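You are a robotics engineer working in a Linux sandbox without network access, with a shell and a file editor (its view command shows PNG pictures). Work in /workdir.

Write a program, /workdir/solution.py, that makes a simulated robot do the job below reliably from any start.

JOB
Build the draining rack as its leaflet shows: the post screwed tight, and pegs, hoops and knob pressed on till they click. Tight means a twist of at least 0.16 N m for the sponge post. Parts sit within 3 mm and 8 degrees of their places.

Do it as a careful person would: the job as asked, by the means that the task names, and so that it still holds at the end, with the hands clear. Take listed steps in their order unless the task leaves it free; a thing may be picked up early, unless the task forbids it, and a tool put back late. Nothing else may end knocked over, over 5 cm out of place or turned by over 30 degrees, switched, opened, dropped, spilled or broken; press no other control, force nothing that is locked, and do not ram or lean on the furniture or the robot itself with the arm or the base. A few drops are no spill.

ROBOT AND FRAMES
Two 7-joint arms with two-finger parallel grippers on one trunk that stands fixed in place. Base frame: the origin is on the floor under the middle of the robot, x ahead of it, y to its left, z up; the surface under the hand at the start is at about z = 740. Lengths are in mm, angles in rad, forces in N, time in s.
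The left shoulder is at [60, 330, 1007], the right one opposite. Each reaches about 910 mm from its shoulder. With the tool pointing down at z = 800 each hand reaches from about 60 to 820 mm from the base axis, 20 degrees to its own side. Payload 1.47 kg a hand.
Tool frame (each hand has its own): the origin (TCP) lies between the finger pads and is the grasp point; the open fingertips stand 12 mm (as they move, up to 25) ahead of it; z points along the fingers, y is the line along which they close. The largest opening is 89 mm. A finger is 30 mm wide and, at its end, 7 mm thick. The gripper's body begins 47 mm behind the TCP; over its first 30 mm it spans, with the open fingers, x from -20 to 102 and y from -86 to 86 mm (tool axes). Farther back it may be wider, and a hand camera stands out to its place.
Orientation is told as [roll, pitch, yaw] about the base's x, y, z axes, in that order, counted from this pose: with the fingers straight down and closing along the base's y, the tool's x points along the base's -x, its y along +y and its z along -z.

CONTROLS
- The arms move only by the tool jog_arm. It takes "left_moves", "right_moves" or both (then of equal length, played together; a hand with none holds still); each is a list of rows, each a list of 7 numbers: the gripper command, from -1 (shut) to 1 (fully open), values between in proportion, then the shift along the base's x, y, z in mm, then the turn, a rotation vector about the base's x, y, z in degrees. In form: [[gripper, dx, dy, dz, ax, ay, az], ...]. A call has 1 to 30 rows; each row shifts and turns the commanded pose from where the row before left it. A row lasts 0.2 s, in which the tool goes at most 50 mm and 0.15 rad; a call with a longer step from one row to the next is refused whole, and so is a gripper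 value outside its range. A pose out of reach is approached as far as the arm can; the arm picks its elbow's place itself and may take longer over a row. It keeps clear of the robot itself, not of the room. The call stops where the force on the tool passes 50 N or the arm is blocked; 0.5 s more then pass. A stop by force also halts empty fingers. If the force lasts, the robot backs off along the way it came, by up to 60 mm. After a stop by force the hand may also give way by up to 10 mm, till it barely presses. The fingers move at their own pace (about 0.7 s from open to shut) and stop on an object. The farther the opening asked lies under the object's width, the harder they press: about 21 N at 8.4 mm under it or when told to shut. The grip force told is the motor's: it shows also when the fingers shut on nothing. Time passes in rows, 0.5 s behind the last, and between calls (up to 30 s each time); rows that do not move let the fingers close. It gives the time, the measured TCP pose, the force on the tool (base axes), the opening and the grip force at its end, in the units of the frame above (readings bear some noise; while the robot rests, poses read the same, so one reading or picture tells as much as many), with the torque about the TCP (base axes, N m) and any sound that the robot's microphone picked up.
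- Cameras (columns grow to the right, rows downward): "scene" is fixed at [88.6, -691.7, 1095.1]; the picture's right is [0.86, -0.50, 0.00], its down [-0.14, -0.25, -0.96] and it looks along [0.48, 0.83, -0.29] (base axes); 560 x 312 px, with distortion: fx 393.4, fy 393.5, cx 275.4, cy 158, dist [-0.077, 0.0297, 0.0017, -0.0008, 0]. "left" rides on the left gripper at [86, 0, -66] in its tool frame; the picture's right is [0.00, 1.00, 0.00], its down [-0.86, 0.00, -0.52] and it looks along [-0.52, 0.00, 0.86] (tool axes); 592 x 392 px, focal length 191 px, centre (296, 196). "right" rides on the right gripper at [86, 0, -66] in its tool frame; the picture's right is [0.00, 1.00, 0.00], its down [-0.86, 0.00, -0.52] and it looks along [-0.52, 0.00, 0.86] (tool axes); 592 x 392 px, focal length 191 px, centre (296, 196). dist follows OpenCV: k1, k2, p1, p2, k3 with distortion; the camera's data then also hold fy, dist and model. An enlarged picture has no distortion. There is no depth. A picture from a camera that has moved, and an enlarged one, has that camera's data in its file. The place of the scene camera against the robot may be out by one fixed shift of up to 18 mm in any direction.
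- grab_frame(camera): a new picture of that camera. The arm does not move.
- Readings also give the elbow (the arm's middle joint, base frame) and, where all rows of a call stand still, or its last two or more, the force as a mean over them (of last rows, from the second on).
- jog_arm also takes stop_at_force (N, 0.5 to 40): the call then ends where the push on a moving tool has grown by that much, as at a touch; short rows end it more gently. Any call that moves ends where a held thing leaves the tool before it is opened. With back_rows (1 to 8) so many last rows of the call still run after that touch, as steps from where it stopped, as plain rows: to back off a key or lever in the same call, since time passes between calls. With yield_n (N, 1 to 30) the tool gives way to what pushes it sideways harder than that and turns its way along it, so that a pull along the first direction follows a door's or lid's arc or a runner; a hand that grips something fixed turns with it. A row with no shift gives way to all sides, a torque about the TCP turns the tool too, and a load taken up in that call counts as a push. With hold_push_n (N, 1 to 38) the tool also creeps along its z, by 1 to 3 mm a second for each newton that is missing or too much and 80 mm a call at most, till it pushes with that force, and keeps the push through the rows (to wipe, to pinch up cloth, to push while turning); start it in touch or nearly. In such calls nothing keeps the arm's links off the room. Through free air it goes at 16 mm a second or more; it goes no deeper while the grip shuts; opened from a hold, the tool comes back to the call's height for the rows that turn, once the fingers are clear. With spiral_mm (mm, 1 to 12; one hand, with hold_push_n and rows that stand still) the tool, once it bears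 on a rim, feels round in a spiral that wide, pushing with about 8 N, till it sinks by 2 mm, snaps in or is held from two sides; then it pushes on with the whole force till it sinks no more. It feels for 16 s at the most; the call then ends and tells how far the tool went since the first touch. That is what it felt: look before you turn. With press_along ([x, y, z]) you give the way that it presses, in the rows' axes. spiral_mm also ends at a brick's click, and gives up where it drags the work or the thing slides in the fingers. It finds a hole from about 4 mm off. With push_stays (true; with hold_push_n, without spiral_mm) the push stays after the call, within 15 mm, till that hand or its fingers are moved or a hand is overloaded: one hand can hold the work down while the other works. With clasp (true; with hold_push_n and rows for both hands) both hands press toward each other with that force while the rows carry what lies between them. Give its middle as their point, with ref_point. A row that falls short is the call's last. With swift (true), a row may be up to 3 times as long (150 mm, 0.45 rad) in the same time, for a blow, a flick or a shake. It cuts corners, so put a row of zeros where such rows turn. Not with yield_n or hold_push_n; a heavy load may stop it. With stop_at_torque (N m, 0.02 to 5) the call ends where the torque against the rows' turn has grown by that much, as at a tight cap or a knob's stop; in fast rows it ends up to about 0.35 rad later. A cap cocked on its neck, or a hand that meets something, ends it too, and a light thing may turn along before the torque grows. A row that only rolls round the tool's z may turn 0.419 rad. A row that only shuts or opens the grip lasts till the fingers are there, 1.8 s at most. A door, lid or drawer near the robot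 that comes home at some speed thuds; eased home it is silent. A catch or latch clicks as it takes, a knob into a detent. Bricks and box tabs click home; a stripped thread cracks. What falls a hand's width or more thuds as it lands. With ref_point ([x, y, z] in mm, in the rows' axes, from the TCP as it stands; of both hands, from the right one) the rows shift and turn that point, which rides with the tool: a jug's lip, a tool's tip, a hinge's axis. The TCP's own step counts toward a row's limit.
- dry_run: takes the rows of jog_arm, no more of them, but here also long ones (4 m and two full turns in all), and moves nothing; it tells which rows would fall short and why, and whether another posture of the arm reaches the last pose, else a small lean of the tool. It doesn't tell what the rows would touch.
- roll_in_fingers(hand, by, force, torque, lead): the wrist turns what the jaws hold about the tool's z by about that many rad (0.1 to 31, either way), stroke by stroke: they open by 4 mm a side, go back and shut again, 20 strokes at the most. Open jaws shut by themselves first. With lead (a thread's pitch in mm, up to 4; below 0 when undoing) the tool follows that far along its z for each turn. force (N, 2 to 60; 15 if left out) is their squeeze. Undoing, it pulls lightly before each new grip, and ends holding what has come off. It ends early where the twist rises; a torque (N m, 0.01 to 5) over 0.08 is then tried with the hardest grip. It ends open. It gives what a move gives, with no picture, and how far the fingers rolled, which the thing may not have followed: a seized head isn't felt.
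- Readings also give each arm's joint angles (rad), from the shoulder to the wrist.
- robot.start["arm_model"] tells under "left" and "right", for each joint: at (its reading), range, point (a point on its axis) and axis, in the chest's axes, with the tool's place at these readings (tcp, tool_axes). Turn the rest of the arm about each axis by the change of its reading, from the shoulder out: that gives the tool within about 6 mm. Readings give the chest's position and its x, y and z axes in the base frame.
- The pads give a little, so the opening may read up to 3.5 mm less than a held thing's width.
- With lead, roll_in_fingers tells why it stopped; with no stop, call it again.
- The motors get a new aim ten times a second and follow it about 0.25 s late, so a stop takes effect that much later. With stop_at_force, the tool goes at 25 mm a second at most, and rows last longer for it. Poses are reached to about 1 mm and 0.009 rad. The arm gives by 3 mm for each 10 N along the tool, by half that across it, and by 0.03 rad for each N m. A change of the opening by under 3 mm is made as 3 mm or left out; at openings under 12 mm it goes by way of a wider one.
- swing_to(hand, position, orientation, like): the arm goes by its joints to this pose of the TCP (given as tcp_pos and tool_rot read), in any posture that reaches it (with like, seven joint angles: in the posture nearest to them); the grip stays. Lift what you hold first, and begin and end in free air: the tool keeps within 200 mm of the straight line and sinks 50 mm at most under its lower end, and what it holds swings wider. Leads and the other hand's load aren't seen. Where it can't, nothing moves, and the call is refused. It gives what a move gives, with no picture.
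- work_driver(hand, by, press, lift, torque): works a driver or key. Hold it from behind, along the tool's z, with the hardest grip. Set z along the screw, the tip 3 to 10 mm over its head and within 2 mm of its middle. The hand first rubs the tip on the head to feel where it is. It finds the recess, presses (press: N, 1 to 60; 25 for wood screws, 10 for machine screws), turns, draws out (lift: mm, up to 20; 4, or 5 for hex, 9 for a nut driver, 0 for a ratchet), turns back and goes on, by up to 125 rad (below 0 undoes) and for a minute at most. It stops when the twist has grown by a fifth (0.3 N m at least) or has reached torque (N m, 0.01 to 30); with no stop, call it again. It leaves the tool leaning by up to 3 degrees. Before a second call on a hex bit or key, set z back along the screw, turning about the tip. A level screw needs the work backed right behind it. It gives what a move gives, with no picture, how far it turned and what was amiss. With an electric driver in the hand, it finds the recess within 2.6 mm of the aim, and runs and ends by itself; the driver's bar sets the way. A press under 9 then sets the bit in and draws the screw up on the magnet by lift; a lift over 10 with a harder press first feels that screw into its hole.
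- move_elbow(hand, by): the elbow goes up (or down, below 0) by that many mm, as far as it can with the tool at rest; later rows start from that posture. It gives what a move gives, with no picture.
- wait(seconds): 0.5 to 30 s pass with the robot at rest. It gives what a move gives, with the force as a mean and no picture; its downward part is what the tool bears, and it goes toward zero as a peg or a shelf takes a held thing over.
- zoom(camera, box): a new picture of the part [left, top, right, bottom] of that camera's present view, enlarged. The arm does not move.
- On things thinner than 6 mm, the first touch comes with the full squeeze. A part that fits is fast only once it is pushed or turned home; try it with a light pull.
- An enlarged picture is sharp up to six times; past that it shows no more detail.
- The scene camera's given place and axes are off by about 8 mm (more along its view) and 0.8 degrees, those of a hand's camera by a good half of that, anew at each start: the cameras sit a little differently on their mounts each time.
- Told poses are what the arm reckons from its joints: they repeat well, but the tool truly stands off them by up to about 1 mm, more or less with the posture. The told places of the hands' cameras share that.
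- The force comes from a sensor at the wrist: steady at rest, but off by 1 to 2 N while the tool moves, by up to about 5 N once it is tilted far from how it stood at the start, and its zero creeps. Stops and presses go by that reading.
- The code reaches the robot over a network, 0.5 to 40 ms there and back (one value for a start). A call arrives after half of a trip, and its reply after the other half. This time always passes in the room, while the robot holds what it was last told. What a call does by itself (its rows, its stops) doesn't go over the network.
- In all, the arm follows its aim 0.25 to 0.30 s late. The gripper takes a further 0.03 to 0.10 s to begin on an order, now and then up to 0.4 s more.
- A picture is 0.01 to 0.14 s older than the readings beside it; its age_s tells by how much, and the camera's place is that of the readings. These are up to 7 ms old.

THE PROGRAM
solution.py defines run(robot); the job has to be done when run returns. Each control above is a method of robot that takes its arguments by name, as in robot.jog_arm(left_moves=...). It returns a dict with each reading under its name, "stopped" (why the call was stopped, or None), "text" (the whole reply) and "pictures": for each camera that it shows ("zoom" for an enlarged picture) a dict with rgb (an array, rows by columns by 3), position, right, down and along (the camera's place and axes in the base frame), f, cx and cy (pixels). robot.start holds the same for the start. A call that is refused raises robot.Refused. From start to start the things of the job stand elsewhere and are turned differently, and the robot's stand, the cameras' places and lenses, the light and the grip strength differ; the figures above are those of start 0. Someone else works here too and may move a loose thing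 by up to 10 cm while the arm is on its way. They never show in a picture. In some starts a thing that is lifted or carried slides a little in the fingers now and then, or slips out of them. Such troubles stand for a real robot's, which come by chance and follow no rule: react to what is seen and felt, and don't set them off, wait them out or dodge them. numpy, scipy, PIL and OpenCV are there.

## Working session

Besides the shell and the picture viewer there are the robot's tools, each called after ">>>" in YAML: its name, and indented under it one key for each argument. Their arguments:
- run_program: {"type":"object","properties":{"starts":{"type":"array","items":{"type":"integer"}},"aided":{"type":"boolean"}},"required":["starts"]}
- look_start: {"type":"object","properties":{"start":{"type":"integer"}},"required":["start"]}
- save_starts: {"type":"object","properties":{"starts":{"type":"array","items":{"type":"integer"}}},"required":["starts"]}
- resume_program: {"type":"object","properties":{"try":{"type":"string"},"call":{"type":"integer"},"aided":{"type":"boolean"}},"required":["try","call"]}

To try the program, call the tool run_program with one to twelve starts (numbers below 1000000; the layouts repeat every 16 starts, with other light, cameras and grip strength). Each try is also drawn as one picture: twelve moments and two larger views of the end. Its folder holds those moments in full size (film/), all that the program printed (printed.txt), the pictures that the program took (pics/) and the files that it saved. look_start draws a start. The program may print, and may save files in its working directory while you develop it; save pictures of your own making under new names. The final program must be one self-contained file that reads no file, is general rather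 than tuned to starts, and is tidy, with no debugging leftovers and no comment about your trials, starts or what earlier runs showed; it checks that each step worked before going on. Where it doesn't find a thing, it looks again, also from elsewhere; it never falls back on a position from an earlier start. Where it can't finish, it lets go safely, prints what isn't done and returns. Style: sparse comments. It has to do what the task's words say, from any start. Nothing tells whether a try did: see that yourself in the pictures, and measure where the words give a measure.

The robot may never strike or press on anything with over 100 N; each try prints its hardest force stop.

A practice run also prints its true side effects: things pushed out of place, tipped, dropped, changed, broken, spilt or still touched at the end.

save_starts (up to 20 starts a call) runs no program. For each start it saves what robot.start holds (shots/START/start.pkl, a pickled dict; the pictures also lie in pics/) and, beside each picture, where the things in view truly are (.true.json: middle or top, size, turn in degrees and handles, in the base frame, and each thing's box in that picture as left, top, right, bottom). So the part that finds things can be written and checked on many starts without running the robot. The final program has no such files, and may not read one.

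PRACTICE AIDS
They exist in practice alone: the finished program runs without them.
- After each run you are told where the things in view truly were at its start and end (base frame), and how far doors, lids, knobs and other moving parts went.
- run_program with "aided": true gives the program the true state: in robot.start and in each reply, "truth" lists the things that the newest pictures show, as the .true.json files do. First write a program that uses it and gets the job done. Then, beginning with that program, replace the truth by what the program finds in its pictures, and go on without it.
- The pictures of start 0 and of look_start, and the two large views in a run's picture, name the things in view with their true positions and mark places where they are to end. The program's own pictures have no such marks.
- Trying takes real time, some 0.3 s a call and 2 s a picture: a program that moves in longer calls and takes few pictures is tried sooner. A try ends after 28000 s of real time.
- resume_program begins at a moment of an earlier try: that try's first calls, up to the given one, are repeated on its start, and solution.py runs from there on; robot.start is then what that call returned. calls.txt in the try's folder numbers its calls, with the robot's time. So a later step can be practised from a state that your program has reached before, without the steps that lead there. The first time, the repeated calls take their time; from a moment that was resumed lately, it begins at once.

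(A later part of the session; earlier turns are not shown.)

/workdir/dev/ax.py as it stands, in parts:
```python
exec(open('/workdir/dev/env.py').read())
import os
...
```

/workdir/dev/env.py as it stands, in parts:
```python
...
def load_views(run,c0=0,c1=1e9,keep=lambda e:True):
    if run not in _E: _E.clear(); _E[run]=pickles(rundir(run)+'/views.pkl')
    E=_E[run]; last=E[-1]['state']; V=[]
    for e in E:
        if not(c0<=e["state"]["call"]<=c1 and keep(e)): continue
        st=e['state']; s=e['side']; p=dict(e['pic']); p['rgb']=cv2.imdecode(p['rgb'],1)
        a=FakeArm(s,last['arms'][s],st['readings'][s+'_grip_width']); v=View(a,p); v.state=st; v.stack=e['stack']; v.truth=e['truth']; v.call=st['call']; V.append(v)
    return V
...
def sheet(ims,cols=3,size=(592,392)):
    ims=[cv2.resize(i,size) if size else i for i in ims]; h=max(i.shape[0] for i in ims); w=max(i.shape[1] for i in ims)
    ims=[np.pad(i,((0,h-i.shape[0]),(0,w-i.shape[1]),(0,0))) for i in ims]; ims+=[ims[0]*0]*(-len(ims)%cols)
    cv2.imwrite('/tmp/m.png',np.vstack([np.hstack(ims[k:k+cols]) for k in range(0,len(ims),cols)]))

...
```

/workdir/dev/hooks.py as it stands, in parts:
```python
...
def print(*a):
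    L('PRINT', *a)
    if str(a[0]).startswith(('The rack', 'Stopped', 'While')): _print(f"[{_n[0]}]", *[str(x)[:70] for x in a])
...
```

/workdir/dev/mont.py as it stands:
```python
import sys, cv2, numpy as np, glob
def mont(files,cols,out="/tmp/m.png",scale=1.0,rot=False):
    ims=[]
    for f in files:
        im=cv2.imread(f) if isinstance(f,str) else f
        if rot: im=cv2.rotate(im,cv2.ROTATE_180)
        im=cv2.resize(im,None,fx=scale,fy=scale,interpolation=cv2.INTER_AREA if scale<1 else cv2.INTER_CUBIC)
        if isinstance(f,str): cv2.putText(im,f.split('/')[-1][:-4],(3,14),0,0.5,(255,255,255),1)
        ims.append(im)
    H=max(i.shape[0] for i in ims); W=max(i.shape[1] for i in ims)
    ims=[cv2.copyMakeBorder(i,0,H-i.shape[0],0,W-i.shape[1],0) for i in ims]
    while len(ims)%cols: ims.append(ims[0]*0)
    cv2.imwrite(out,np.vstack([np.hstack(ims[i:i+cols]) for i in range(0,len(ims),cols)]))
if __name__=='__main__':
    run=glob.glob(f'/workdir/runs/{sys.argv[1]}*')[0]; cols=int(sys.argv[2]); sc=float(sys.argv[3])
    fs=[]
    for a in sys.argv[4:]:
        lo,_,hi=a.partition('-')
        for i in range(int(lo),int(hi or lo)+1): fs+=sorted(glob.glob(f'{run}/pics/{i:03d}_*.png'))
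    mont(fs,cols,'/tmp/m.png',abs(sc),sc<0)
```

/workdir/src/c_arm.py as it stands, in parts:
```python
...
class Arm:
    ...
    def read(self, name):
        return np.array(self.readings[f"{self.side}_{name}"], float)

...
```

```bash
cd /workdir; cat > /tmp/a.py <<'E'
exec(open('/workdir/dev/env.py').read())
V=load_views('039_start89',900,1200,lambda e:'survey' not in e['stack'])
print([(v.call,v.stack[0]) for v in V])
ims=[]
for v in V[:20]:
    im=cv2.resize(v.rgb[...,::-1],(444,294)); cv2.putText(im,str(v.call),(2,14),0,.5,(255,255,255)); ims.append(im)
sheet(ims,4,None)
E
python3 /tmp/a.py
```

```text
[(900, 'check_rack'), (906, 'sight_part'), (912, 'sight_part'), (924, 'views_over'), (928, 'views_over'), (932, 'views_over'), (936, 'views_over'), (940, 'views_over'), (944, 'views_over'), (951, 'sight_part'), (965, 'views_over'), (969, 'views_over'), (973, 'views_over'), (977, 'views_over'), (981, 'views_over'), (985, 'views_over'), (1024, 'views_over'), (1028, 'views_over'), (1032, 'views_over'), (1038, 'sight_part'), (1052, 'views_over'), (1056, 'views_over'), (1060, 'views_over'), (1064, 'views_over'), (1068, 'views_over'), (1072, 'views_over'), (1076, 'views_over'), (1080, 'views_over'), (1084, 'views_over'), (1088, 'views_over'), (1092, 'views_over'), (1096, 'views_over'), (1135, 'views_over'), (1139, 'views_over'), (1143, 'views_over'), (1149, 'sight_part'), (1162, 'views_over'), (1166, 'views_over'), (1170, 'views_over'), (1174, 'views_over'), (1178, 'views_over'), (1182, 'views_over')]
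```

View /tmp/m.png

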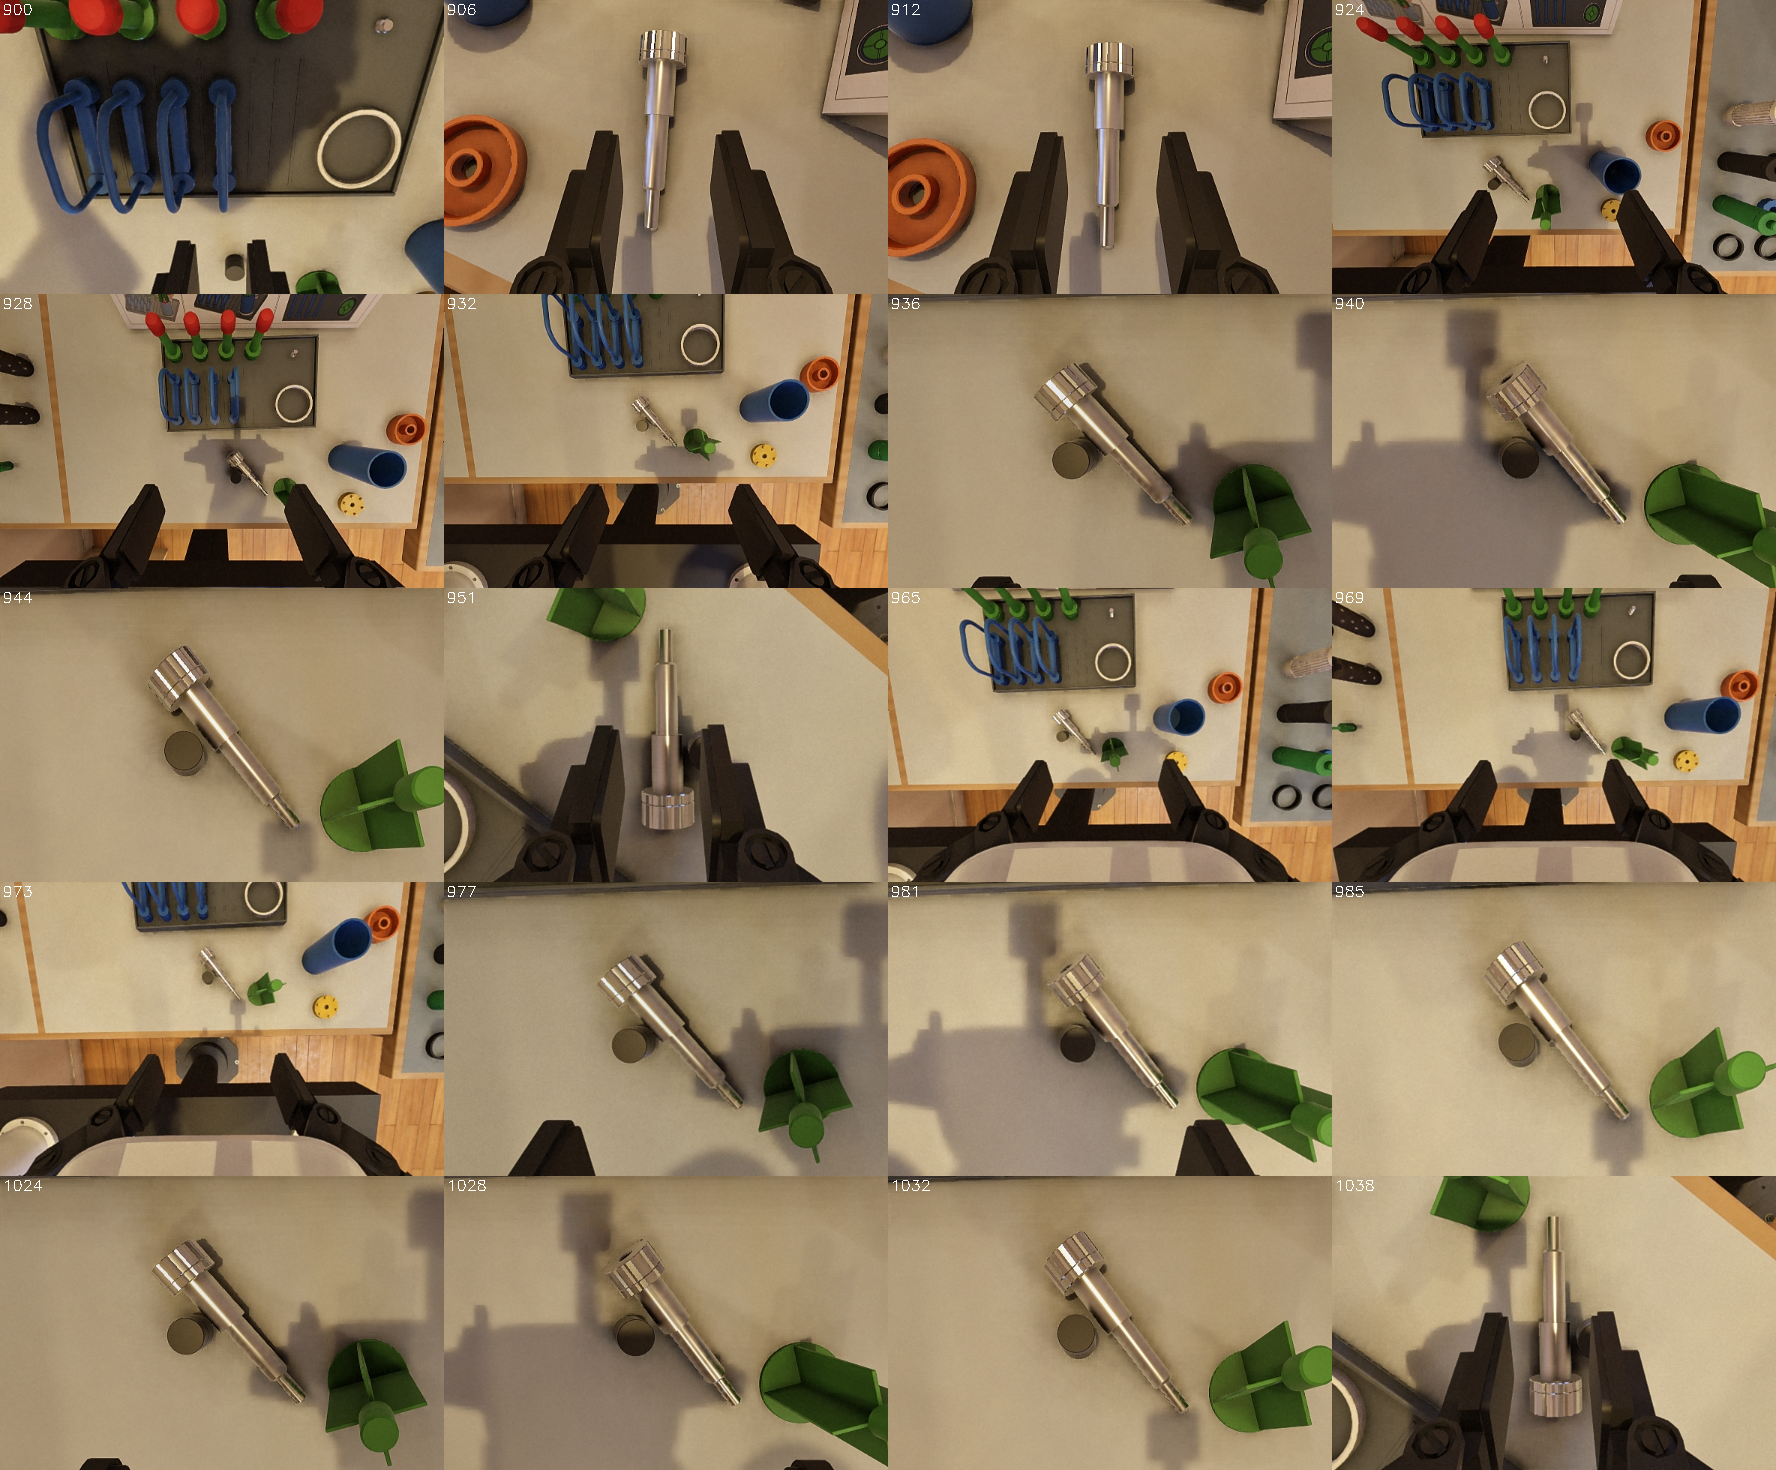

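```bash
cd /workdir; wc -l src/*; ls; ls dev
```

```text
    95 src/a_math.py
   163 src/b_shapes.py
   235 src/c_arm.py
   163 src/d_vision.py
   315 src/e_find.py
    87 src/f_terrain.py
   236 src/g_plan.py
   715 src/h_job.py
  2009 total
build.sh
dev
pics
runs
shots
solution.py
src
start0
ax.py
base1.pkl
base1.py
cal1.pkl
cal1.py
col1.py
collect.py
cover.py
covplot.py
covsum.py
data.py
drop.py
drops.pkl
drops.py
ed.py
env.py
fing1.py
fix004.npy
follow.py
geo0.py
held.pkl
held.py
hooks.py
ik1.py
ins.py
ins2.py
leaf1.py
lg.sh
lib0.py
loadtest.py
meas1.py
meas2.py
meas3.py
mkres.py
mont.py
mouth.py
only.py
pins.py
plan1.py
plan2.py
plans.py
post3.py
post4.py
res.py
res2.py
selfhit.py
settle.py
shapefit.py
sm.py
sq.py
srch.py
sur1.pkl
sur1.py
sur1_old.pkl
sur2.pkl
sur2.py
sur3.py
top1.py
x1.py
```

```bash
cd /workdir; cat src/h_*.py
```

```text
# ---------------------------------------------------------------- the job

SURVEY = [(480, 15, 110, -470), (650, 25, 110, -470), (650, 25, 320, -300), (650, 25, 520, -110), (480, 15, 520, -110), (480, 15, 320, -300)]
TWIST = 0.25                # N m; the post is tight from 0.16 on
SLIDES = [np.array([(x, 0, z, 0, swing, 0) for x in (0, -7, 7) for z in (0, -6, -12, 6) for swing in swings])
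          for swings in ((0, -0.15, 0.15), (-0.3, 0.3, -0.45, 0.45))]
POKES = [STILL] + [shift(*radius * spin(Z * angle)[0]) for radius, count in ((1.9, 6), (3.6, 12)) for angle in np.arange(count) * 2 * np.pi / count]


def overhead(x, y, lean=0.0, z=1000.0):
    return join(np.array([x, y, z, 0, -np.radians(lean), np.pi]))


@lru_cache(None)
def part_skin(kind):
    return skin(kind.solids, 7)


class Job:
    def __init__(self, robot):
        readings = dict(robot.start)
        self.arms = [Arm(robot, readings, side) for side in ("left", "right")]
        self.planner = Planner(self.arms)
        self.base = self.leaflet = self.clutter = self.area = self.bounds = None
        self.loose = []
        self.fitted = []        # seats that have their part
        self.tight = False      # whether the post is
        self.unheard = 0        # clicks that did not come, however hard the parts were pressed
        self.lost = None        # a part that isn't where it was last known to be
        self.found = None       # the part that was last found by a search
        self.misses = []        # poses at which the fingers found nothing, or which they can't reach
        self.busy = None        # the arm at work
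        self.move = None        # the move that it is making
        self.hold = None        # the pose, in its tool's frame, of the part that it holds

    # ------------------------------------------------------------ knowing where things are

    def rack(self):
        return [Part(seat.kind, self.base @ seat.pose) for seat in self.fitted]

    def clicks_due(self):
        return sum(seat.click for seat in self.fitted) - sum(arm.clicks for arm in self.arms) - self.unheard

    def fixtures(self):
        return [Part(BASE, self.base), self.leaflet]

    def things(self, *but):
        return self.fixtures() + self.rack() + [part for part in self.loose if part not in but]

    def terrain(self, *but):
        return Terrain(self.clutter, self.things(*but))

    def survey(self, z, nearer=0):
        self.park()
        views = []
        for x, lean, *sides in SURVEY:
            move_both(self.arms, [overhead(x - nearer, y, lean, z) for y in sides])
            views += [arm.look() for arm in self.arms]
        move_both(self.arms, [arm.parking for arm in self.arms])
        for arm in self.arms:
            arm.rest()
        return views

    def get_bearings(self):
        for z in (1000, 970, 1030):
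            views = self.survey(z)
            for arm in self.arms:
                arm.white = table_colour([view for view in views if view.arm is arm])
            quality, base = find_base(views, (400, -400), (880, 400))
            if quality > 0.25:
                break
        else:
            raise Trouble("the base is not to be seen")
        seen = [calibrate(arm, [view for view in views if view.arm is arm], base) for arm in self.arms]
        self.base = frame(seen[0][:3, :3], (*np.mean(seen, 0)[:2, 3], TABLE))
        for arm, pose in zip(self.arms, seen):
            arm.stand = shift(*(self.base - pose)[:3, 3])
        self.leaflet = Part(LEAFLET, find_leaflet(views, self.base))
        self.bounds = self.base[:2, 3] - (310, 390), self.base[:2, 3] + (290, 530)
        for kind, count in KIT.items():
            self.loose += locate(kind, views, *self.bounds, self.things(), count, kind.tilts[:1], 0.7)
        self.area = np.array([self.base[:2, 3]] + [part.middle[:2] for part in self.loose])
        self.clutter = clutter_map(views, self.things(), self.area[:, 0].min() - 20)

    def hover(self, spot, x=-20, y=0):
        """Brings a hand to where it sees a place from well above."""
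        if self.hold is None:
            self.employ(self.busy if self.busy and spot[1] * self.busy.outward > -150 else self.arms[int(spot[1] < 0)], 89)
        self.travel(self.busy, overhead(np.clip(spot[0] + x, 300, 690), spot[1] + y, 25, 940))
        return self.busy

    def views_over(self, spot, points=None):
        """Three pictures of a place; enlarged ones, if points are given."""
        return [self.hover(spot, x, y).look(points, 30) for x, y in ((-20, -70), (-20, 70), (-120, 0))]

    def lose(self, part):
        self.loose.remove(part)
        self.lost = part

    def search(self):
        """Looks for the lost part, first round about and then all over the table, and closely at whatever might be it."""
        tall = self.clutter * (self.clutter > 40)       # what is lower may be the part itself, overlooked at first
        spot, ground, others = self.lost.middle[:2], Terrain(tall, self.fixtures()), self.things()[1:]
        best, found = 0, None
        for nearer, enough in ((None, 1.55), (0, 1.25), (150, 1.1)):
            views = self.views_over(spot) if nearer is None else self.survey(985, nearer)
            low, high = (spot - 190, spot + 190) if nearer is None else np.add(self.bounds, [[-100], [100]])
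            tried = []
            for score, guess in candidates(self.lost, views, low, high, others, ground):
                if best < 1.55 and score > 0.6 and len(tried) < 4 and not any(near(guess, pose, 40, 181) for pose in tried):
                    tried.append(guess.pose)
                    middle = guess.middle[:2]
                    close = self.views_over(middle, np.vstack(guess.solids))
                    score, part = candidates(guess, close, middle - 60, middle + 60, others, ground)[0]
                    score -= 0.4 * sum(near(part, pose, 20, 181) for pose in self.misses)
                    if score > best:
                        best, found = score, part
            if best > enough:
                self.lost, self.found = None, found
                self.loose.append(found)
                self.clutter = np.where(Terrain(0 * tall, [found]).grown[15] > 0, tall, self.clutter)
                return
        raise Trouble(f"the {self.lost.kind.name} is nowhere to be seen")

    def sight_part(self, arm, part):
        """Corrects a loose part's pose by a close look."""
        view = arm.look(np.vstack(part.solids), 25)
        hidden = screens([view], part, self.things(part))
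        along = part.pose[:3, 2] * (1, 1, 0) * (part.kind is POST)       # its outline tells little of how far along it lies
        pose, quality = max((refine(replace(part, pose=shift(*by * along) @ part.pose), [view], hidden) for by in (0, -8, 8)),
                            key=lambda result: result[1])
        if quality < (0.15 if part is self.found else 0.35):
            return False
        part.pose = pose
        if part is self.found and right_way(part, view, hidden[0]) < -0.4:
            part.pose, self.found = pose @ part.kind.overturn, None
        if part.kind.marks and part.pose[2, 2] > 0.9:
            part.pose = true_turn(part, view, hidden[0])
            part.pose = refine(part, [view], hidden, (2, 1))[0]
        return True

    def sight_load(self, view):
        """Corrects the pose of the part in the hand, which may have slid along the pads or swung between them."""
        def hold(x):
            return self.hold @ centre @ nudge(x) @ inv(centre)

        kind, centre, hidden = self.move.part.kind, self.move.grip.centre, view.hand(body=False)
        eye = apply(inv(self.hold), LENS[:3, 3])
        looks = [(kind.solids, kind.colour, 0.08)] + [([face], "white", 0.15) for face in kind.faces if face[0, 2] < eye[2] - 25]
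        outlines = [Outline(view, solids, colour, lambda x: view.tool @ hold(x), hidden, error) for solids, colour, error in looks]
        spread = np.array([2.5, 0.4, 1.2, 0.08 if kind is HOOP else 0.008, 0.05, 0.008])
        x, quality = fit(outlines, spread, (5, 3, 2, 1))
        for slides in SLIDES:
            if quality < 0.8:
                fits = [fit(outlines, spread * (2, 1, 4, 1, 3, 1), (5, 3, 2, 1), slide) for slide in slides]
                fits = [(x, quality)] + [(y, share - 0.1 - 0.01 * norm(y / spread)) for y, share in fits]
                x, quality = max(fits, key=lambda result: result[1])
        if quality > 0.3:
            self.hold = hold(x)
        return quality > 0.3

    def sight_rack(self, view, reaches=(4, 2, 1)):
        """Corrects the base's pose by its studs, its ring and the parts on it; gives the share of them that agree, if it is enough."""
        def place(x):
            return self.base @ nudge([*x[:3], 0, 0, x[3]])

        load = [] if self.hold is None else [Part(self.move.part.kind, view.tool @ self.hold)]
        rack = self.rack()
        close = load + rack + [part for part in self.loose if norm(part.middle - self.base[:3, 3]) < 300]
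        hidden = view.hand() | view.cover([solid for part in close for solid in part.solids], 1 + view.f / 150)
        outlines = [Outline(view, solids, "white", place, hidden, 0.08) for solids in (STUD_TOPS, RING_TOP)]
        for part, seat in zip(rack, self.fitted):
            hidden = screens([view], part, [other for other in close if other is not part])[0]
            outlines.append(Outline(view, placed(seat.pose, seat.kind.solids), seat.kind.colour, place, hidden, 0.2))
        x, quality = fit(outlines, (reaches[0], reaches[0], 0.7, 0.005 * reaches[0]), reaches)
        if quality < 0.35:
            return 0
        self.base = place(x)
        return quality

    def find_rack(self):
        """Finds the base again after it has been moved."""
        before, spot = self.base, self.base[:2, 3]
        views = self.views_over(spot)
        starts, fits = [before, follow_base(views, before, self.fitted)], [(0.7, before)]
        starts += [pose for pose in alike(BASE, find_base(views, spot - 130, spot + 130)[1]) if pose[:3, 0] @ before[:3, 0] > 0]
        for start in starts:
            self.base = start
            quality = sum(self.sight_rack(view, (8, 5, 3, 2)) for view in views)
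            fits.append((quality, self.base))
        quality, self.base = max(fits, key=lambda result: result[0])
        if self.base is before:
            raise Trouble("the base is not to be seen")

    def check_rack(self, arm, points, margin):
        """Corrects the base's pose by a close look at some points, or from farther off if that shows too little."""
        view, before, pose, opening = arm.look(points, margin), self.base, arm.pose, arm.asked
        if not self.sight_rack(view):
            self.find_rack()
            if norm(apply(self.base @ inv(before), points) - points, axis=1).max() > 5:
                raise Trouble("the base has moved")
            self.employ(arm, opening)
            self.travel(arm, pose)
        return view

    def sits(self, seat):
        """Whether a look shows the part in its seat."""
        arm, spot = self.busy, (self.base @ seat.pose)[:2, 3]
        if arm and norm(arm.pose[:2, 3] - spot) < 80 and arm.pose[2, 3] < 930:
            self.travel(arm, shift(z=25) @ arm.pose @ shift(z=-30), arm.pose)
        else:
            arm = self.hover(spot)
        view = self.check_rack(arm, apply(self.base @ seat.pose, np.vstack(seat.kind.solids)), 55)
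        part = Part(seat.kind, self.base @ seat.pose)
        others = [other for other in self.things() if norm((other.pose - part.pose)[:2, 3]) > 3 or (other.pose - part.pose)[2, 3] > 1]
        solids, hidden = seat.kind.solids[-1:] if seat.kind is DIVIDER else seat.kind.solids, screens([view], part, others)[0]
        outline = Outline(view, solids, seat.kind.colour, moved(part.pose, part.pose[:3, 3]), hidden)
        x, quality = fit([outline], (2, 2, 2, 0.03, 0.03, 0), (4, 3, 2, 1))
        inside = view.cover(placed(outline.place(x), solids)) > hidden
        if quality > 0.25 and quality + view.shows(seat.kind.colour)[inside].mean() > 0.7 and norm(x[:3] / (3.5, 3.5, 7)) < 1:
            return True
        self.fitted.remove(seat)
        self.lost = part
        self.search()
        if near(self.found, part.pose, 4, 8):
            self.loose.remove(self.found)
            self.fitted.append(seat)
        return seat in self.fitted

    # ------------------------------------------------------------ getting about

    def route(self, arm, goal):
        """A path up, over whatever is in the way, and down to where the hand is still clear above a tool pose."""
        terrain = self.terrain()
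        points = np.vstack(hand_skin(round(arm.opening), round(arm.asked if self.hold is None else arm.opening)))
        if self.hold is not None:
            points = np.vstack([points, apply(self.hold, part_skin(self.move.part.kind))])
        start, change = arm.course(goal)
        way = start + change * np.linspace(0, 1, 4 * int(duration(change)) + 5)[:, None]
        poses = join(way)
        wrists = np.stack([arm.wrist(poses), arm.follow(poses[None], arm.read("joint angles"))[2][0]], 1)
        depth = np.maximum(terrain.depth(apply(poses, points), 22), terrain.depth(wrists, "wrist") + 45)
        top, gone = way[:, 2] + np.maximum(depth + 15, 0), np.linspace(0, norm(change[:2]), len(way))
        leeway = np.minimum(np.minimum(gone, gone[::-1]), 40)       # on the way, the arm cuts corners
        top = np.maximum(top, (top * (abs(gone - gone[:, None]) < leeway[:, None])).max(1)) + 0.4 * leeway
        way[:, 2] = np.minimum(np.maximum.accumulate(top), np.maximum.accumulate(top[::-1])[::-1])
        reach = arm.wrist(join(way)) - arm.pivots[0]
        way[:, :2] -= 1.1 * unit(reach[:, :2]) * np.maximum(norm(reach, axis=1, keepdims=True) - STRETCH + 4, 0)
        return np.concatenate([paced([start, way[0]], 1.5), paced(way)[1:]])

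    def go(self, arm, *goals):
        """Takes the route to the first of some goals that the arm can get to; tells whether there is one."""
        for goal in goals:
            path = self.route(arm, goal)
            if arm.reaches(path):
                stopped = arm.jog(arm.rows(path))
                self.check_load()
                if stopped or norm((arm.pose - path[-1])[:3, 3]) > 12:
                    self.planner.failed.append((arm, goal))
                    raise Trouble(f"the {arm.side} hand did not get through ({stopped or 'it fell short'})")
                return True
        return False

    def unwind(self, arm):
        """Frees an arm whose joints are at their ends: lifts the hand, upright, draws it back as far as it will go, and rests."""
        x, y, *_, twist = split(arm.pose)
        goals = [join(np.array([x, y, 1010, 0, 0, twist + by])) for by in (0, 0.7, -0.7)]
        arm.move(next((goal for goal in goals if arm.reaches(arm.line(goal))), goals[0]))
        if arm.pose[2, 3] < 930:
            raise Trouble(f"the {arm.side} hand does not come up")
< truncated lines 271-393 >
...sses.append(part.pose)
            raise Trouble(f"no {part.kind.name} is within reach")

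    def draw(self, spots, way, lift):
        """Hooks the shut fingertips behind an edge of the base, this far over one of some spots on its floor, and draws it along."""
        before = self.base
        tools = np.array([alike(PEG, before @ shift(*spot, FLOOR)) for spot in spots]) @ FINGERTIPS[0]
        arm, tool = self.reach(self.things(), tools, (0,), shift(z=13), shift(*16 * unit(way) + 13 * Z))
        self.employ(arm, 0)
        self.travel(arm, shift(z=60) @ tool)
        if self.sight_rack(arm.look(apply(self.base, RING_TOP[0]), 130)):
            arm.move(shift(z=8) @ self.base @ inv(before) @ tool, stop_at_force=5)
            arm.lower(12, 2, 1)
            arm.move(shift(z=lift) @ arm.pose)
            arm.move(shift(*way + 14 * unit(way)) @ arm.pose, 12, stop_at_force=18)
            arm.move(shift(*unit(way) * -5) @ arm.pose)
            self.base = shift(*way) @ self.base
        self.find_rack()

    def pick(self, move):
        """Takes the part, unless a close look shows that the move has to be planned anew."""
        arm, part, grip, expected = move.arm, move.part, move.grip, move.part.pose
        self.employ(arm, grip.gap)
        self.travel(arm, shift(z=40) @ move.pick @ shift(z=-50), shift(z=55) @ move.pick)
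        if not self.sight_part(arm, part):
            self.lose(part)
            return False
        tool = part.pose @ inv(expected) @ move.pick
        if norm((tool - move.pick)[:3, 3]) > 6 or norm(turn_between(tool, move.pick)) > 0.12:
            return False
        self.travel(arm, tool @ BACK)
        self.planner.failed.append((arm, tool))
        end = tool if move.goal is None else move.goal @ grip.pose
        if not (np.isfinite(arm.strain(np.array([tool, end]), self.terrain(part), -np.inf)).all()
                and arm.reaches(np.concatenate([arm.line(tool), self.route(arm, end), [end]]))):
            self.planner.failed.append((arm, end))
            return False
        self.found = None
        if arm.move(tool @ BACK, 3, stop_at_force=7) or arm.move(tool, 3, stop_at_force=7):
            raise Trouble(f"the fingers met something on the way to the {part.kind.name}")
        miss = (inv(arm.pose) @ tool)[:3, 3] * (1, 0, 1)
        arm.grip(0)
        if not -4.5 < arm.opening - grip.width < 3 + 0.3 * abs(grip.skew):
            self.misses += [part.pose] * (arm.opening < 1.5)
            self.lose(part)
            arm.grip(grip.gap)
            raise Trouble(f"the fingers did not shut on the {part.kind.name}")
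        if part.astray and (arm.move(shift(z=3) @ arm.pose @ BACK, 5, stop_at_force=9) or arm.move(shift(z=45) @ arm.pose, 9, stop_at_force=9)):
            arm.grip(grip.gap)
            self.lose(part)
            raise Trouble(f"the {part.kind.name} is caught under something")
        self.planner.failed.pop()
        self.loose.remove(part)
        self.move, self.hold = move, shift(*miss) @ inv(grip.pose)
        return True

    def release(self, arm):
        self.check_load()
        arm.grip(max(self.move.grip.width + 14, arm.opening + 10))
        self.hold = None
        arm.move(arm.pose @ BACK)

    def put_down(self, arm, rest):
        kind = self.move.part.kind
        self.travel(arm, rest @ inv(self.hold))
        self.sight_load(arm.look(apply(arm.pose @ self.hold, part_skin(kind)), 25))
        arm.move(shift(z=10) @ rest @ inv(self.hold), stop_at_force=7)
        arm.lower(20, 3)
        self.release(arm)
        self.loose.append(Part(kind, rest))

    def set_aside(self):
        """Puts what the hand holds on a free piece of table: the way it rests, or else the way it is held."""
        kind, terrain, grip = self.move.part.kind, self.terrain(), self.move.grip
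        held = Part(kind, self.busy.pose @ self.hold)
        level = shift(*-held.middle[:2], TABLE - np.vstack(held.solids)[:, 2].min()) @ held.pose
        spots = terrain.free_spots(self.area, self.base[:2, 3] - (170, 0), 3)
        anyhow = np.array([shift(*spot, z) @ turn(Z, np.arange(0, 360, 30)) @ level for spot in spots for z in (0, 8)])
        for rests in (np.array([alike(kind, rest) for rest in self.rests(kind, terrain, kind.tilts)]), anyhow):
            with suppress(NoRoom):
                arm, tool = self.planner.best([self.busy], rests @ inv(self.hold), (grip.width, grip.gap), terrain, shift(z=3))
                self.put_down(arm, tool @ self.hold)
                if rests is anyhow:
                    self.lose(self.loose[-1])
                return
        raise Trouble(f"there is no place to put the {kind.name}")

    def peek(self, arm, tool, seat):
        """Sights the rack from where a hand that is turned like this has a seat in the middle of its picture."""
        spot = apply(self.base @ seat.pose, seat.entry * Z)
        self.travel(arm, shift(*(spot - apply(tool @ LENS, 190 * Z))) @ tool, shift(z=50) @ tool)
        view = arm.look(spot[None], 80)
        if not self.sight_rack(view):
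            return False
        for under in self.rack():
            if under.kind in (PEG, POST) and norm(under.pose[:2, 3] - spot[:2]) < 10:
                hidden = view.hand() | view.cover(placed(view.tool @ self.hold, seat.kind.solids), 3)
                pin = Outline(view, under.kind.solids[-1:], None, lambda x: shift(*x) @ under.pose, hidden)
                x, quality = fit([pin], (1.2, 1.2), (2.5, 1.5, 1))
                self.base = shift(*x * (quality > 0.5)) @ self.base
        return True

    def insert(self, arm, seat):
        """Brings the held part to its seat and feels its way in."""
        def aim(above=0.0):
            return shift(z=above) @ self.base @ seat.pose @ heading @ inv(self.hold)

        def height():
            self.check_load()
            return (arm.pose - aim() + self.base)[2, 3] - TABLE

        def check_room():
            self.planner.best([arm], aim(1), (self.move.grip.width, self.move.grip.gap), self.terrain(), STILL)

        def line_up():
            for _ in range(3):
                self.travel(arm, aim(seat.entry + 10))
                arm.move(aim(seat.entry + 10), stop_at_force=7)
                self.check_load()
                seen = self.sight_load(arm.look(apply(arm.pose @ self.hold, part_skin(seat.kind)), 15))
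                if seat.kind is POST and not (seen and angle_between(aim()[:3, 2], -Z) < 4 and abs(self.hold[0, 3]) < 3):
                    raise Trouble("the post has shifted between the fingers")
                if norm((arm.pose - aim(seat.entry + 10))[:3, 3]) < 5:
                    break
                check_room()
            return seen

        def poke(offset):
            for above in (6, 4):
                arm.move(offset @ aim(seat.entry + above))
            arm.lower(seat.entry + 7, 2.5)
            touch = height()
            arm.bear(8, touch + 3)
            if seat.click or seat.kind is POST:
                return height() < min(seat.entry - 3, 8.5) + 2.5 * (touch - height() > 3.5)
            return height() < 3

        heading = inv(self.base @ seat.pose) @ self.move.goal
        if seat.kind is POST:
            self.travel(arm, aim(seat.entry + 10))
            before = arm.pose
            arm.jog(arm.rolls(2.6))
            heading = heading @ turn(Z, np.degrees(turn_between(before, arm.pose)[2]))
        for pokes in (7, 7, len(POKES)):
            if not self.peek(arm, aim(), seat):
                self.find_rack()
                check_room()
                self.peek(arm, aim(), seat)
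            for offset in POKES[:pokes]:
                seen = line_up()
                if poke(offset):
                    return
                arm.move(shift(z=seat.entry + 8 - height()) @ arm.pose)
            if not seen:
                break
        self.planner.failed.append((arm, aim()))
        raise Trouble(f"the {seat.kind.name} does not go onto its seat")

    def press(self, seat):
        """Presses a part home with the shut fingertips, by way of what sits on it."""
        def top():
            return self.base @ upper.pose @ shift(z=upper.kind.height)

        upper = max((other for other in self.fitted if norm((other.pose - seat.pose)[:2, 3]) < 1), key=STEPS.index)
        before = top()
        arm, tool = self.reach(self.things(), alike(PEG, before)[:, None] @ FINGERTIPS, (0,), shift(z=12))
        self.employ(arm, 0)
        self.travel(arm, shift(z=30) @ tool)
        self.check_rack(arm, apply(self.base @ seat.pose, part_skin(seat.kind)), 55)
        arm.move(shift(z=8) @ top() @ inv(before) @ tool, 2, stop_at_force=7)
        arm.lower(14, 2.5)
        arm.bear(34, 12)

    def press_all(self):
        """Presses the parts that click, the latest first, until the click comes that is missing or was heard to pop out."""
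        seats = [seat for seat in self.fitted[::-1] if seat.click]
        for seat in seats[:1] + seats:
            if not self.sits(seat):
                return
            self.press(seat)
            if self.clicks_due() <= 0:
                return
        self.unheard += self.clicks_due()

    # ------------------------------------------------------------ the post

    def draw_near(self, seat):
        """If no hand can get to a seat, even from its resting posture: hooks the ring and draws the base in."""
        place = self.base @ seat.pose
        offset = min(((arm.pivots[0] - place[:3, 3]) * (1, 1, 0) for arm in self.arms), key=norm)
        ways = [(arm, grip) for arm in self.arms for grip in GRIPS[seat.kind] if grip.fits]
        if norm(offset) < 640 or np.isfinite(self.planner.options(seat.kind, [place], self.terrain(*self.loose), ways)[0]).any():
            return False
        if self.busy:
            self.park()
        else:
            self.draw([RING], unit(offset) * max(norm(offset) - 676, 16), 1.2)
        return True

    def screw(self, arm):
        """Runs the post down its thread by rolling the wrist, with a fresh grip for each stroke."""
        for stroke in range(7):
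            before = arm.twist(arm.pose[:3, 3])
            arm.jog(arm.rolls(-2.7), hold_push_n=5)
            self.check_load()
            place = arm.pose[:3, 3]
            if stroke == 6 or stroke > 2 and arm.twist(place) - before > 0.06:
                return
            arm.grip(30)
            arm.move(shift(z=3) @ arm.pose)
            arm.jog(arm.rolls(2.7))
            arm.move(frame(arm.pose[:3, :3], place))
            arm.grip(0)

    def tighten(self, seat):
        """Turns the post by its knurled foot until the wrist feels the twist; tells whether it has."""
        shaft = Part(replace(POST, solids=POST.solids[2:]), self.base @ seat.pose)
        things = [thing for thing in self.things() if thing.kind is not POST] + [shaft]
        tools, middle = alike(POST, shaft.pose)[:, None] @ np.array([grip.pose for grip in FOOT_GRIPS]), shaft.pose[:3, 3]
        arm, tool = self.reach(things, tools, (30, 44), STILL, about(middle, -20), about(middle, -40))
        self.employ(arm, 44)
        self.travel(arm, shift(z=20) @ tool @ shift(z=-30), tool)
        self.check_rack(arm, np.vstack(shaft.solids), 55)
        tool, middle = self.base @ seat.pose @ inv(shaft.pose) @ tool, (self.base @ seat.pose)[:3, 3]
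        self.travel(arm, tool)
        if arm.move(tool, stop_at_force=7):
            self.planner.failed.append((arm, tool))
            raise Trouble("the fingers met something on the way to the post's foot")
        idle, twists = arm.twist(middle), [0.0, 0.0]
        arm.grip(0)
        while len(twists) < 20 and twists[-1] < TWIST:
            arm.move(about(middle, -2.2) @ arm.pose, 2)
            twists.append(arm.twist(middle) - idle)
        arm.grip(44)
        return twists[-1] > TWIST or np.mean(twists[-6:]) > 0.8 * TWIST

    # ------------------------------------------------------------ one step, and all of them

    def fill(self, seat):
        """Makes one move towards filling a seat."""
        parts = [part for part in self.loose if part.kind is seat.kind]
        if not parts:
            self.lost = Part(seat.kind, self.base)
            return
        if self.busy and self.busy.contorted:
            self.park()
        astray = [part for part in parts if part.astray]
        if not astray and self.draw_near(seat):
            return
        parts = astray or parts
        move = self.choose(parts, seat)
        if move:
            self.carry(move, seat)
        else:
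            self.make_room(parts[0])

    def carry(self, move, seat=None):
        if self.pick(move):
            if move.final:
                self.mount(move.arm, seat)
            elif move.goal is None:
                self.set_aside()
            else:
                self.put_down(move.arm, move.goal)

    def mount(self, arm, seat):
        self.insert(arm, seat)
        if seat.kind is POST:
            self.screw(arm)
            self.tight = False
        if seat.click and self.clicks_due() >= 0:
            arm.bear(26, 10)
        self.release(arm)
        self.fitted.append(seat)

    def do(self, seat):
        troubles, self.planner.failed = 0, []
        for _ in range(32):
            try:
                self.rise()
                if self.hold is not None:
                    self.set_aside()
                elif self.lost:
                    self.search()
                elif seat not in self.fitted:
                    self.fill(seat)
                elif self.clicks_due() > 0:
                    self.press_all()
                elif self.sits(seat):
                    if seat.kind is not POST or self.tight:
                        return
                    self.tight = self.tighten(seat)
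            except Trouble as trouble:
                print(f"{seat.kind.name}: {trouble}")
                troubles += 1
                if troubles > 7:
                    break
        raise Trouble(f"the {seat.kind.name} could not be fitted")

    def let_go(self):
        """Ends with both hands empty and clear, whatever has happened."""
        for _ in range(3):
            try:
                if self.hold is not None:
                    self.set_aside()
                self.park()
                return
            except Trouble as trouble:
                print(f"While letting go: {trouble}")


def run(robot):
    job, todo = Job(robot), STEPS + [seat for seat in STEPS if seat.kind is TIP]    # the tips sit loosely, so they get a last look
    try:
        job.get_bearings()
        while todo:
            job.do(todo[0])
            todo = [seat for seat in STEPS if seat not in job.fitted + todo] + todo[1:]
        print("The rack is built" + (", but not every part was heard to click." if job.unheard else "."))
    except Exception as trouble:
        print(f"Stopped: {trouble}. Not done:", ", ".join(seat.kind.name for seat in STEPS if seat is todo[0] or seat not in job.fitted))
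    finally:
        job.let_go()
```

```bash
cd /workdir; sed -n 268,398p src/h_job.py
```

```text
        arm.move(next((goal for goal in goals if arm.reaches(arm.line(goal))), goals[0]))
        if arm.pose[2, 3] < 930:
            raise Trouble(f"the {arm.side} hand does not come up")
        arm.move(frame(arm.pose[:3, :3], arm.parking[:3, 3]))
        arm.rest()
        self.check_load()

    def travel(self, arm, *goals):
        """Goes to the first of some goals that the arm can get to, if need be by way of its resting posture."""
        if self.go(arm, *goals):
            return
        if not arm.rested:
            self.unwind(arm)
            if self.go(arm, *goals):
                return
        self.planner.failed.append((arm, goals[-1]))
        raise Trouble(f"the {arm.side} hand can't get there")

    def rise(self):
        if self.busy and not self.go(self.busy, self.busy.pose):
            self.unwind(self.busy)

    def park(self):
        if self.busy:
            self.rise()
            self.busy.asked = 89.0
            self.travel(self.busy, self.busy.parking)
            self.busy.rest()
        self.busy = None

    def employ(self, arm, opening):
        """Gets an empty hand ready, with the other one out of its way."""
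        if self.busy is arm:
            self.rise()
        else:
            self.park()
        self.busy, arm.asked = arm, float(opening)

    def check_load(self):
        if self.hold is not None and self.busy.opening < min(0.5 * self.move.grip.width, 8):
            self.lost, self.hold = Part(self.move.part.kind, self.busy.pose @ self.hold), None
            raise Trouble(f"the {self.lost.kind.name} has slipped out of the fingers")

    # ------------------------------------------------------------ handling parts

    def rests(self, kind, terrain, tilts, avoid=()):
        spots = terrain.free_spots(self.area, self.base[:2, 3] - (170, 0), 3, avoid)
        return [shift(*spot) @ turn(Z, yaw) @ kind.rest(tilt) for spot in spots for tilt in tilts for yaw in kind.turns(tilt, 45)]

    def plan(self, part, seat, detour, *without):
        terrain = self.terrain(part, *without)
        rests = self.rests(part.kind, terrain, part.kind.tilts[:2]) if detour else ()
        return self.planner.plan(part, terrain, self.busy, self.base @ seat.pose, rests)

    def clearing(self, spots, parts, possible):
        """A move that takes one of some parts away from some spots, where something is only possible without it."""
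        def distance(part):
            return min(norm((part.middle - spot)[:2]) for spot in spots) - 2 * (part.middle[2] - TABLE)

        blocking = sorted(parts, key=distance)[:5]
        if not (blocking and possible(blocking)):
            return None
        for part in blocking[::-1]:
            others = [other for other in blocking if other is not part]
            if others and possible(others):
                blocking = others
        for part in blocking:
            terrain = self.terrain(part)
            move = self.planner.plan(part, terrain, self.busy, None, self.rests(part.kind, terrain, part.kind.tilts[:2], spots))
            move = move if np.isfinite(move.cost) else part.astray and self.planner.improvise(part, terrain)
            if move:
                return move
        return None

    def choose(self, parts, seat):
        """The best next move for filling a seat. If every part for it is hemmed in: moving a neighbour, or any grip that fits."""
        for detour, most in ((False, 6), (True, 30)):
            move = min((self.plan(part, seat, detour) for part in parts), key=lambda move: move.cost)
            if move.cost < most:
                return move
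        for part in parts:
            move = self.clearing([part.middle, (self.base @ seat.pose)[:3, 3]], [other for other in self.loose if other is not part],
                                 lambda without: self.plan(part, seat, True, *without).cost < 30)
            if move:
                return move
        return next(filter(None, (self.planner.improvise(part, self.terrain(part)) for part in parts)), None)

    def reach(self, things, tools, openings, *stages):
        """The best arm and tool pose for a motion among some things. A loose part that is in its way has to be moved first."""
        def best(without=()):
            terrain = Terrain(self.clutter, [thing for thing in things if thing not in without])
            with suppress(NoRoom):
                return self.planner.best(self.arms, tools, openings, terrain, *stages)

        choice = best()
        if choice:
            return choice
        move = self.clearing([tools.reshape(-1, 4, 4)[:, :3, 3].mean(0)], self.loose, best)
        if move:
            self.carry(move)
        raise NoRoom(f"the {move.part.kind.name} was in the way" if move else "there is no room for the hand")

    def make_room(self, part):
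        """Rakes a part out of a place where it can't be gripped, or draws the base away from the leaflet."""
        ground = Terrain(self.clutter, [thing for thing in self.things(part) if thing.pose[2, 3] < TABLE + 50])
        stroke = self.planner.stroke(part, self.terrain(part), ground)
        offset = part.middle - self.base[:3, 3]
        if stroke and (offset[0] < 81 or norm(stroke[2]) > 30):
            arm, tool, way = stroke
            self.employ(arm, 0)
            self.planner.failed.append((arm, tool))
            self.travel(arm, tool)
            self.lose(part)
            if arm.move(tool, 15, stop_at_force=2):
                arm.move(shift(z=-1) @ arm.pose)
            arm.move(shift(*way) @ arm.pose, 12, stop_at_force=10)
            arm.move(shift(*-3 * unit(way) + 2 * Z) @ arm.pose)
            self.find_rack()
        elif offset[0] > 0 and norm(offset) < 260 and self.base[0, 3] > self.leaflet.pose[0, 3] - 145:
            front = -np.sign(self.base[0, 1])
            self.draw([(x, 59 * front) for x in (-49, 0, 25, 50)], 45 * front * self.base[:3, 1], -1.5)
            self.lose(part)
        else:
            self.park()
            self.lose(part)
            self.misses.append(part.pose)
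            raise Trouble(f"no {part.kind.name} is within reach")

    def draw(self, spots, way, lift):
        """Hooks the shut fingertips behind an edge of the base, this far over one of some spots on its floor, and draws it along."""
        before = self.base
```

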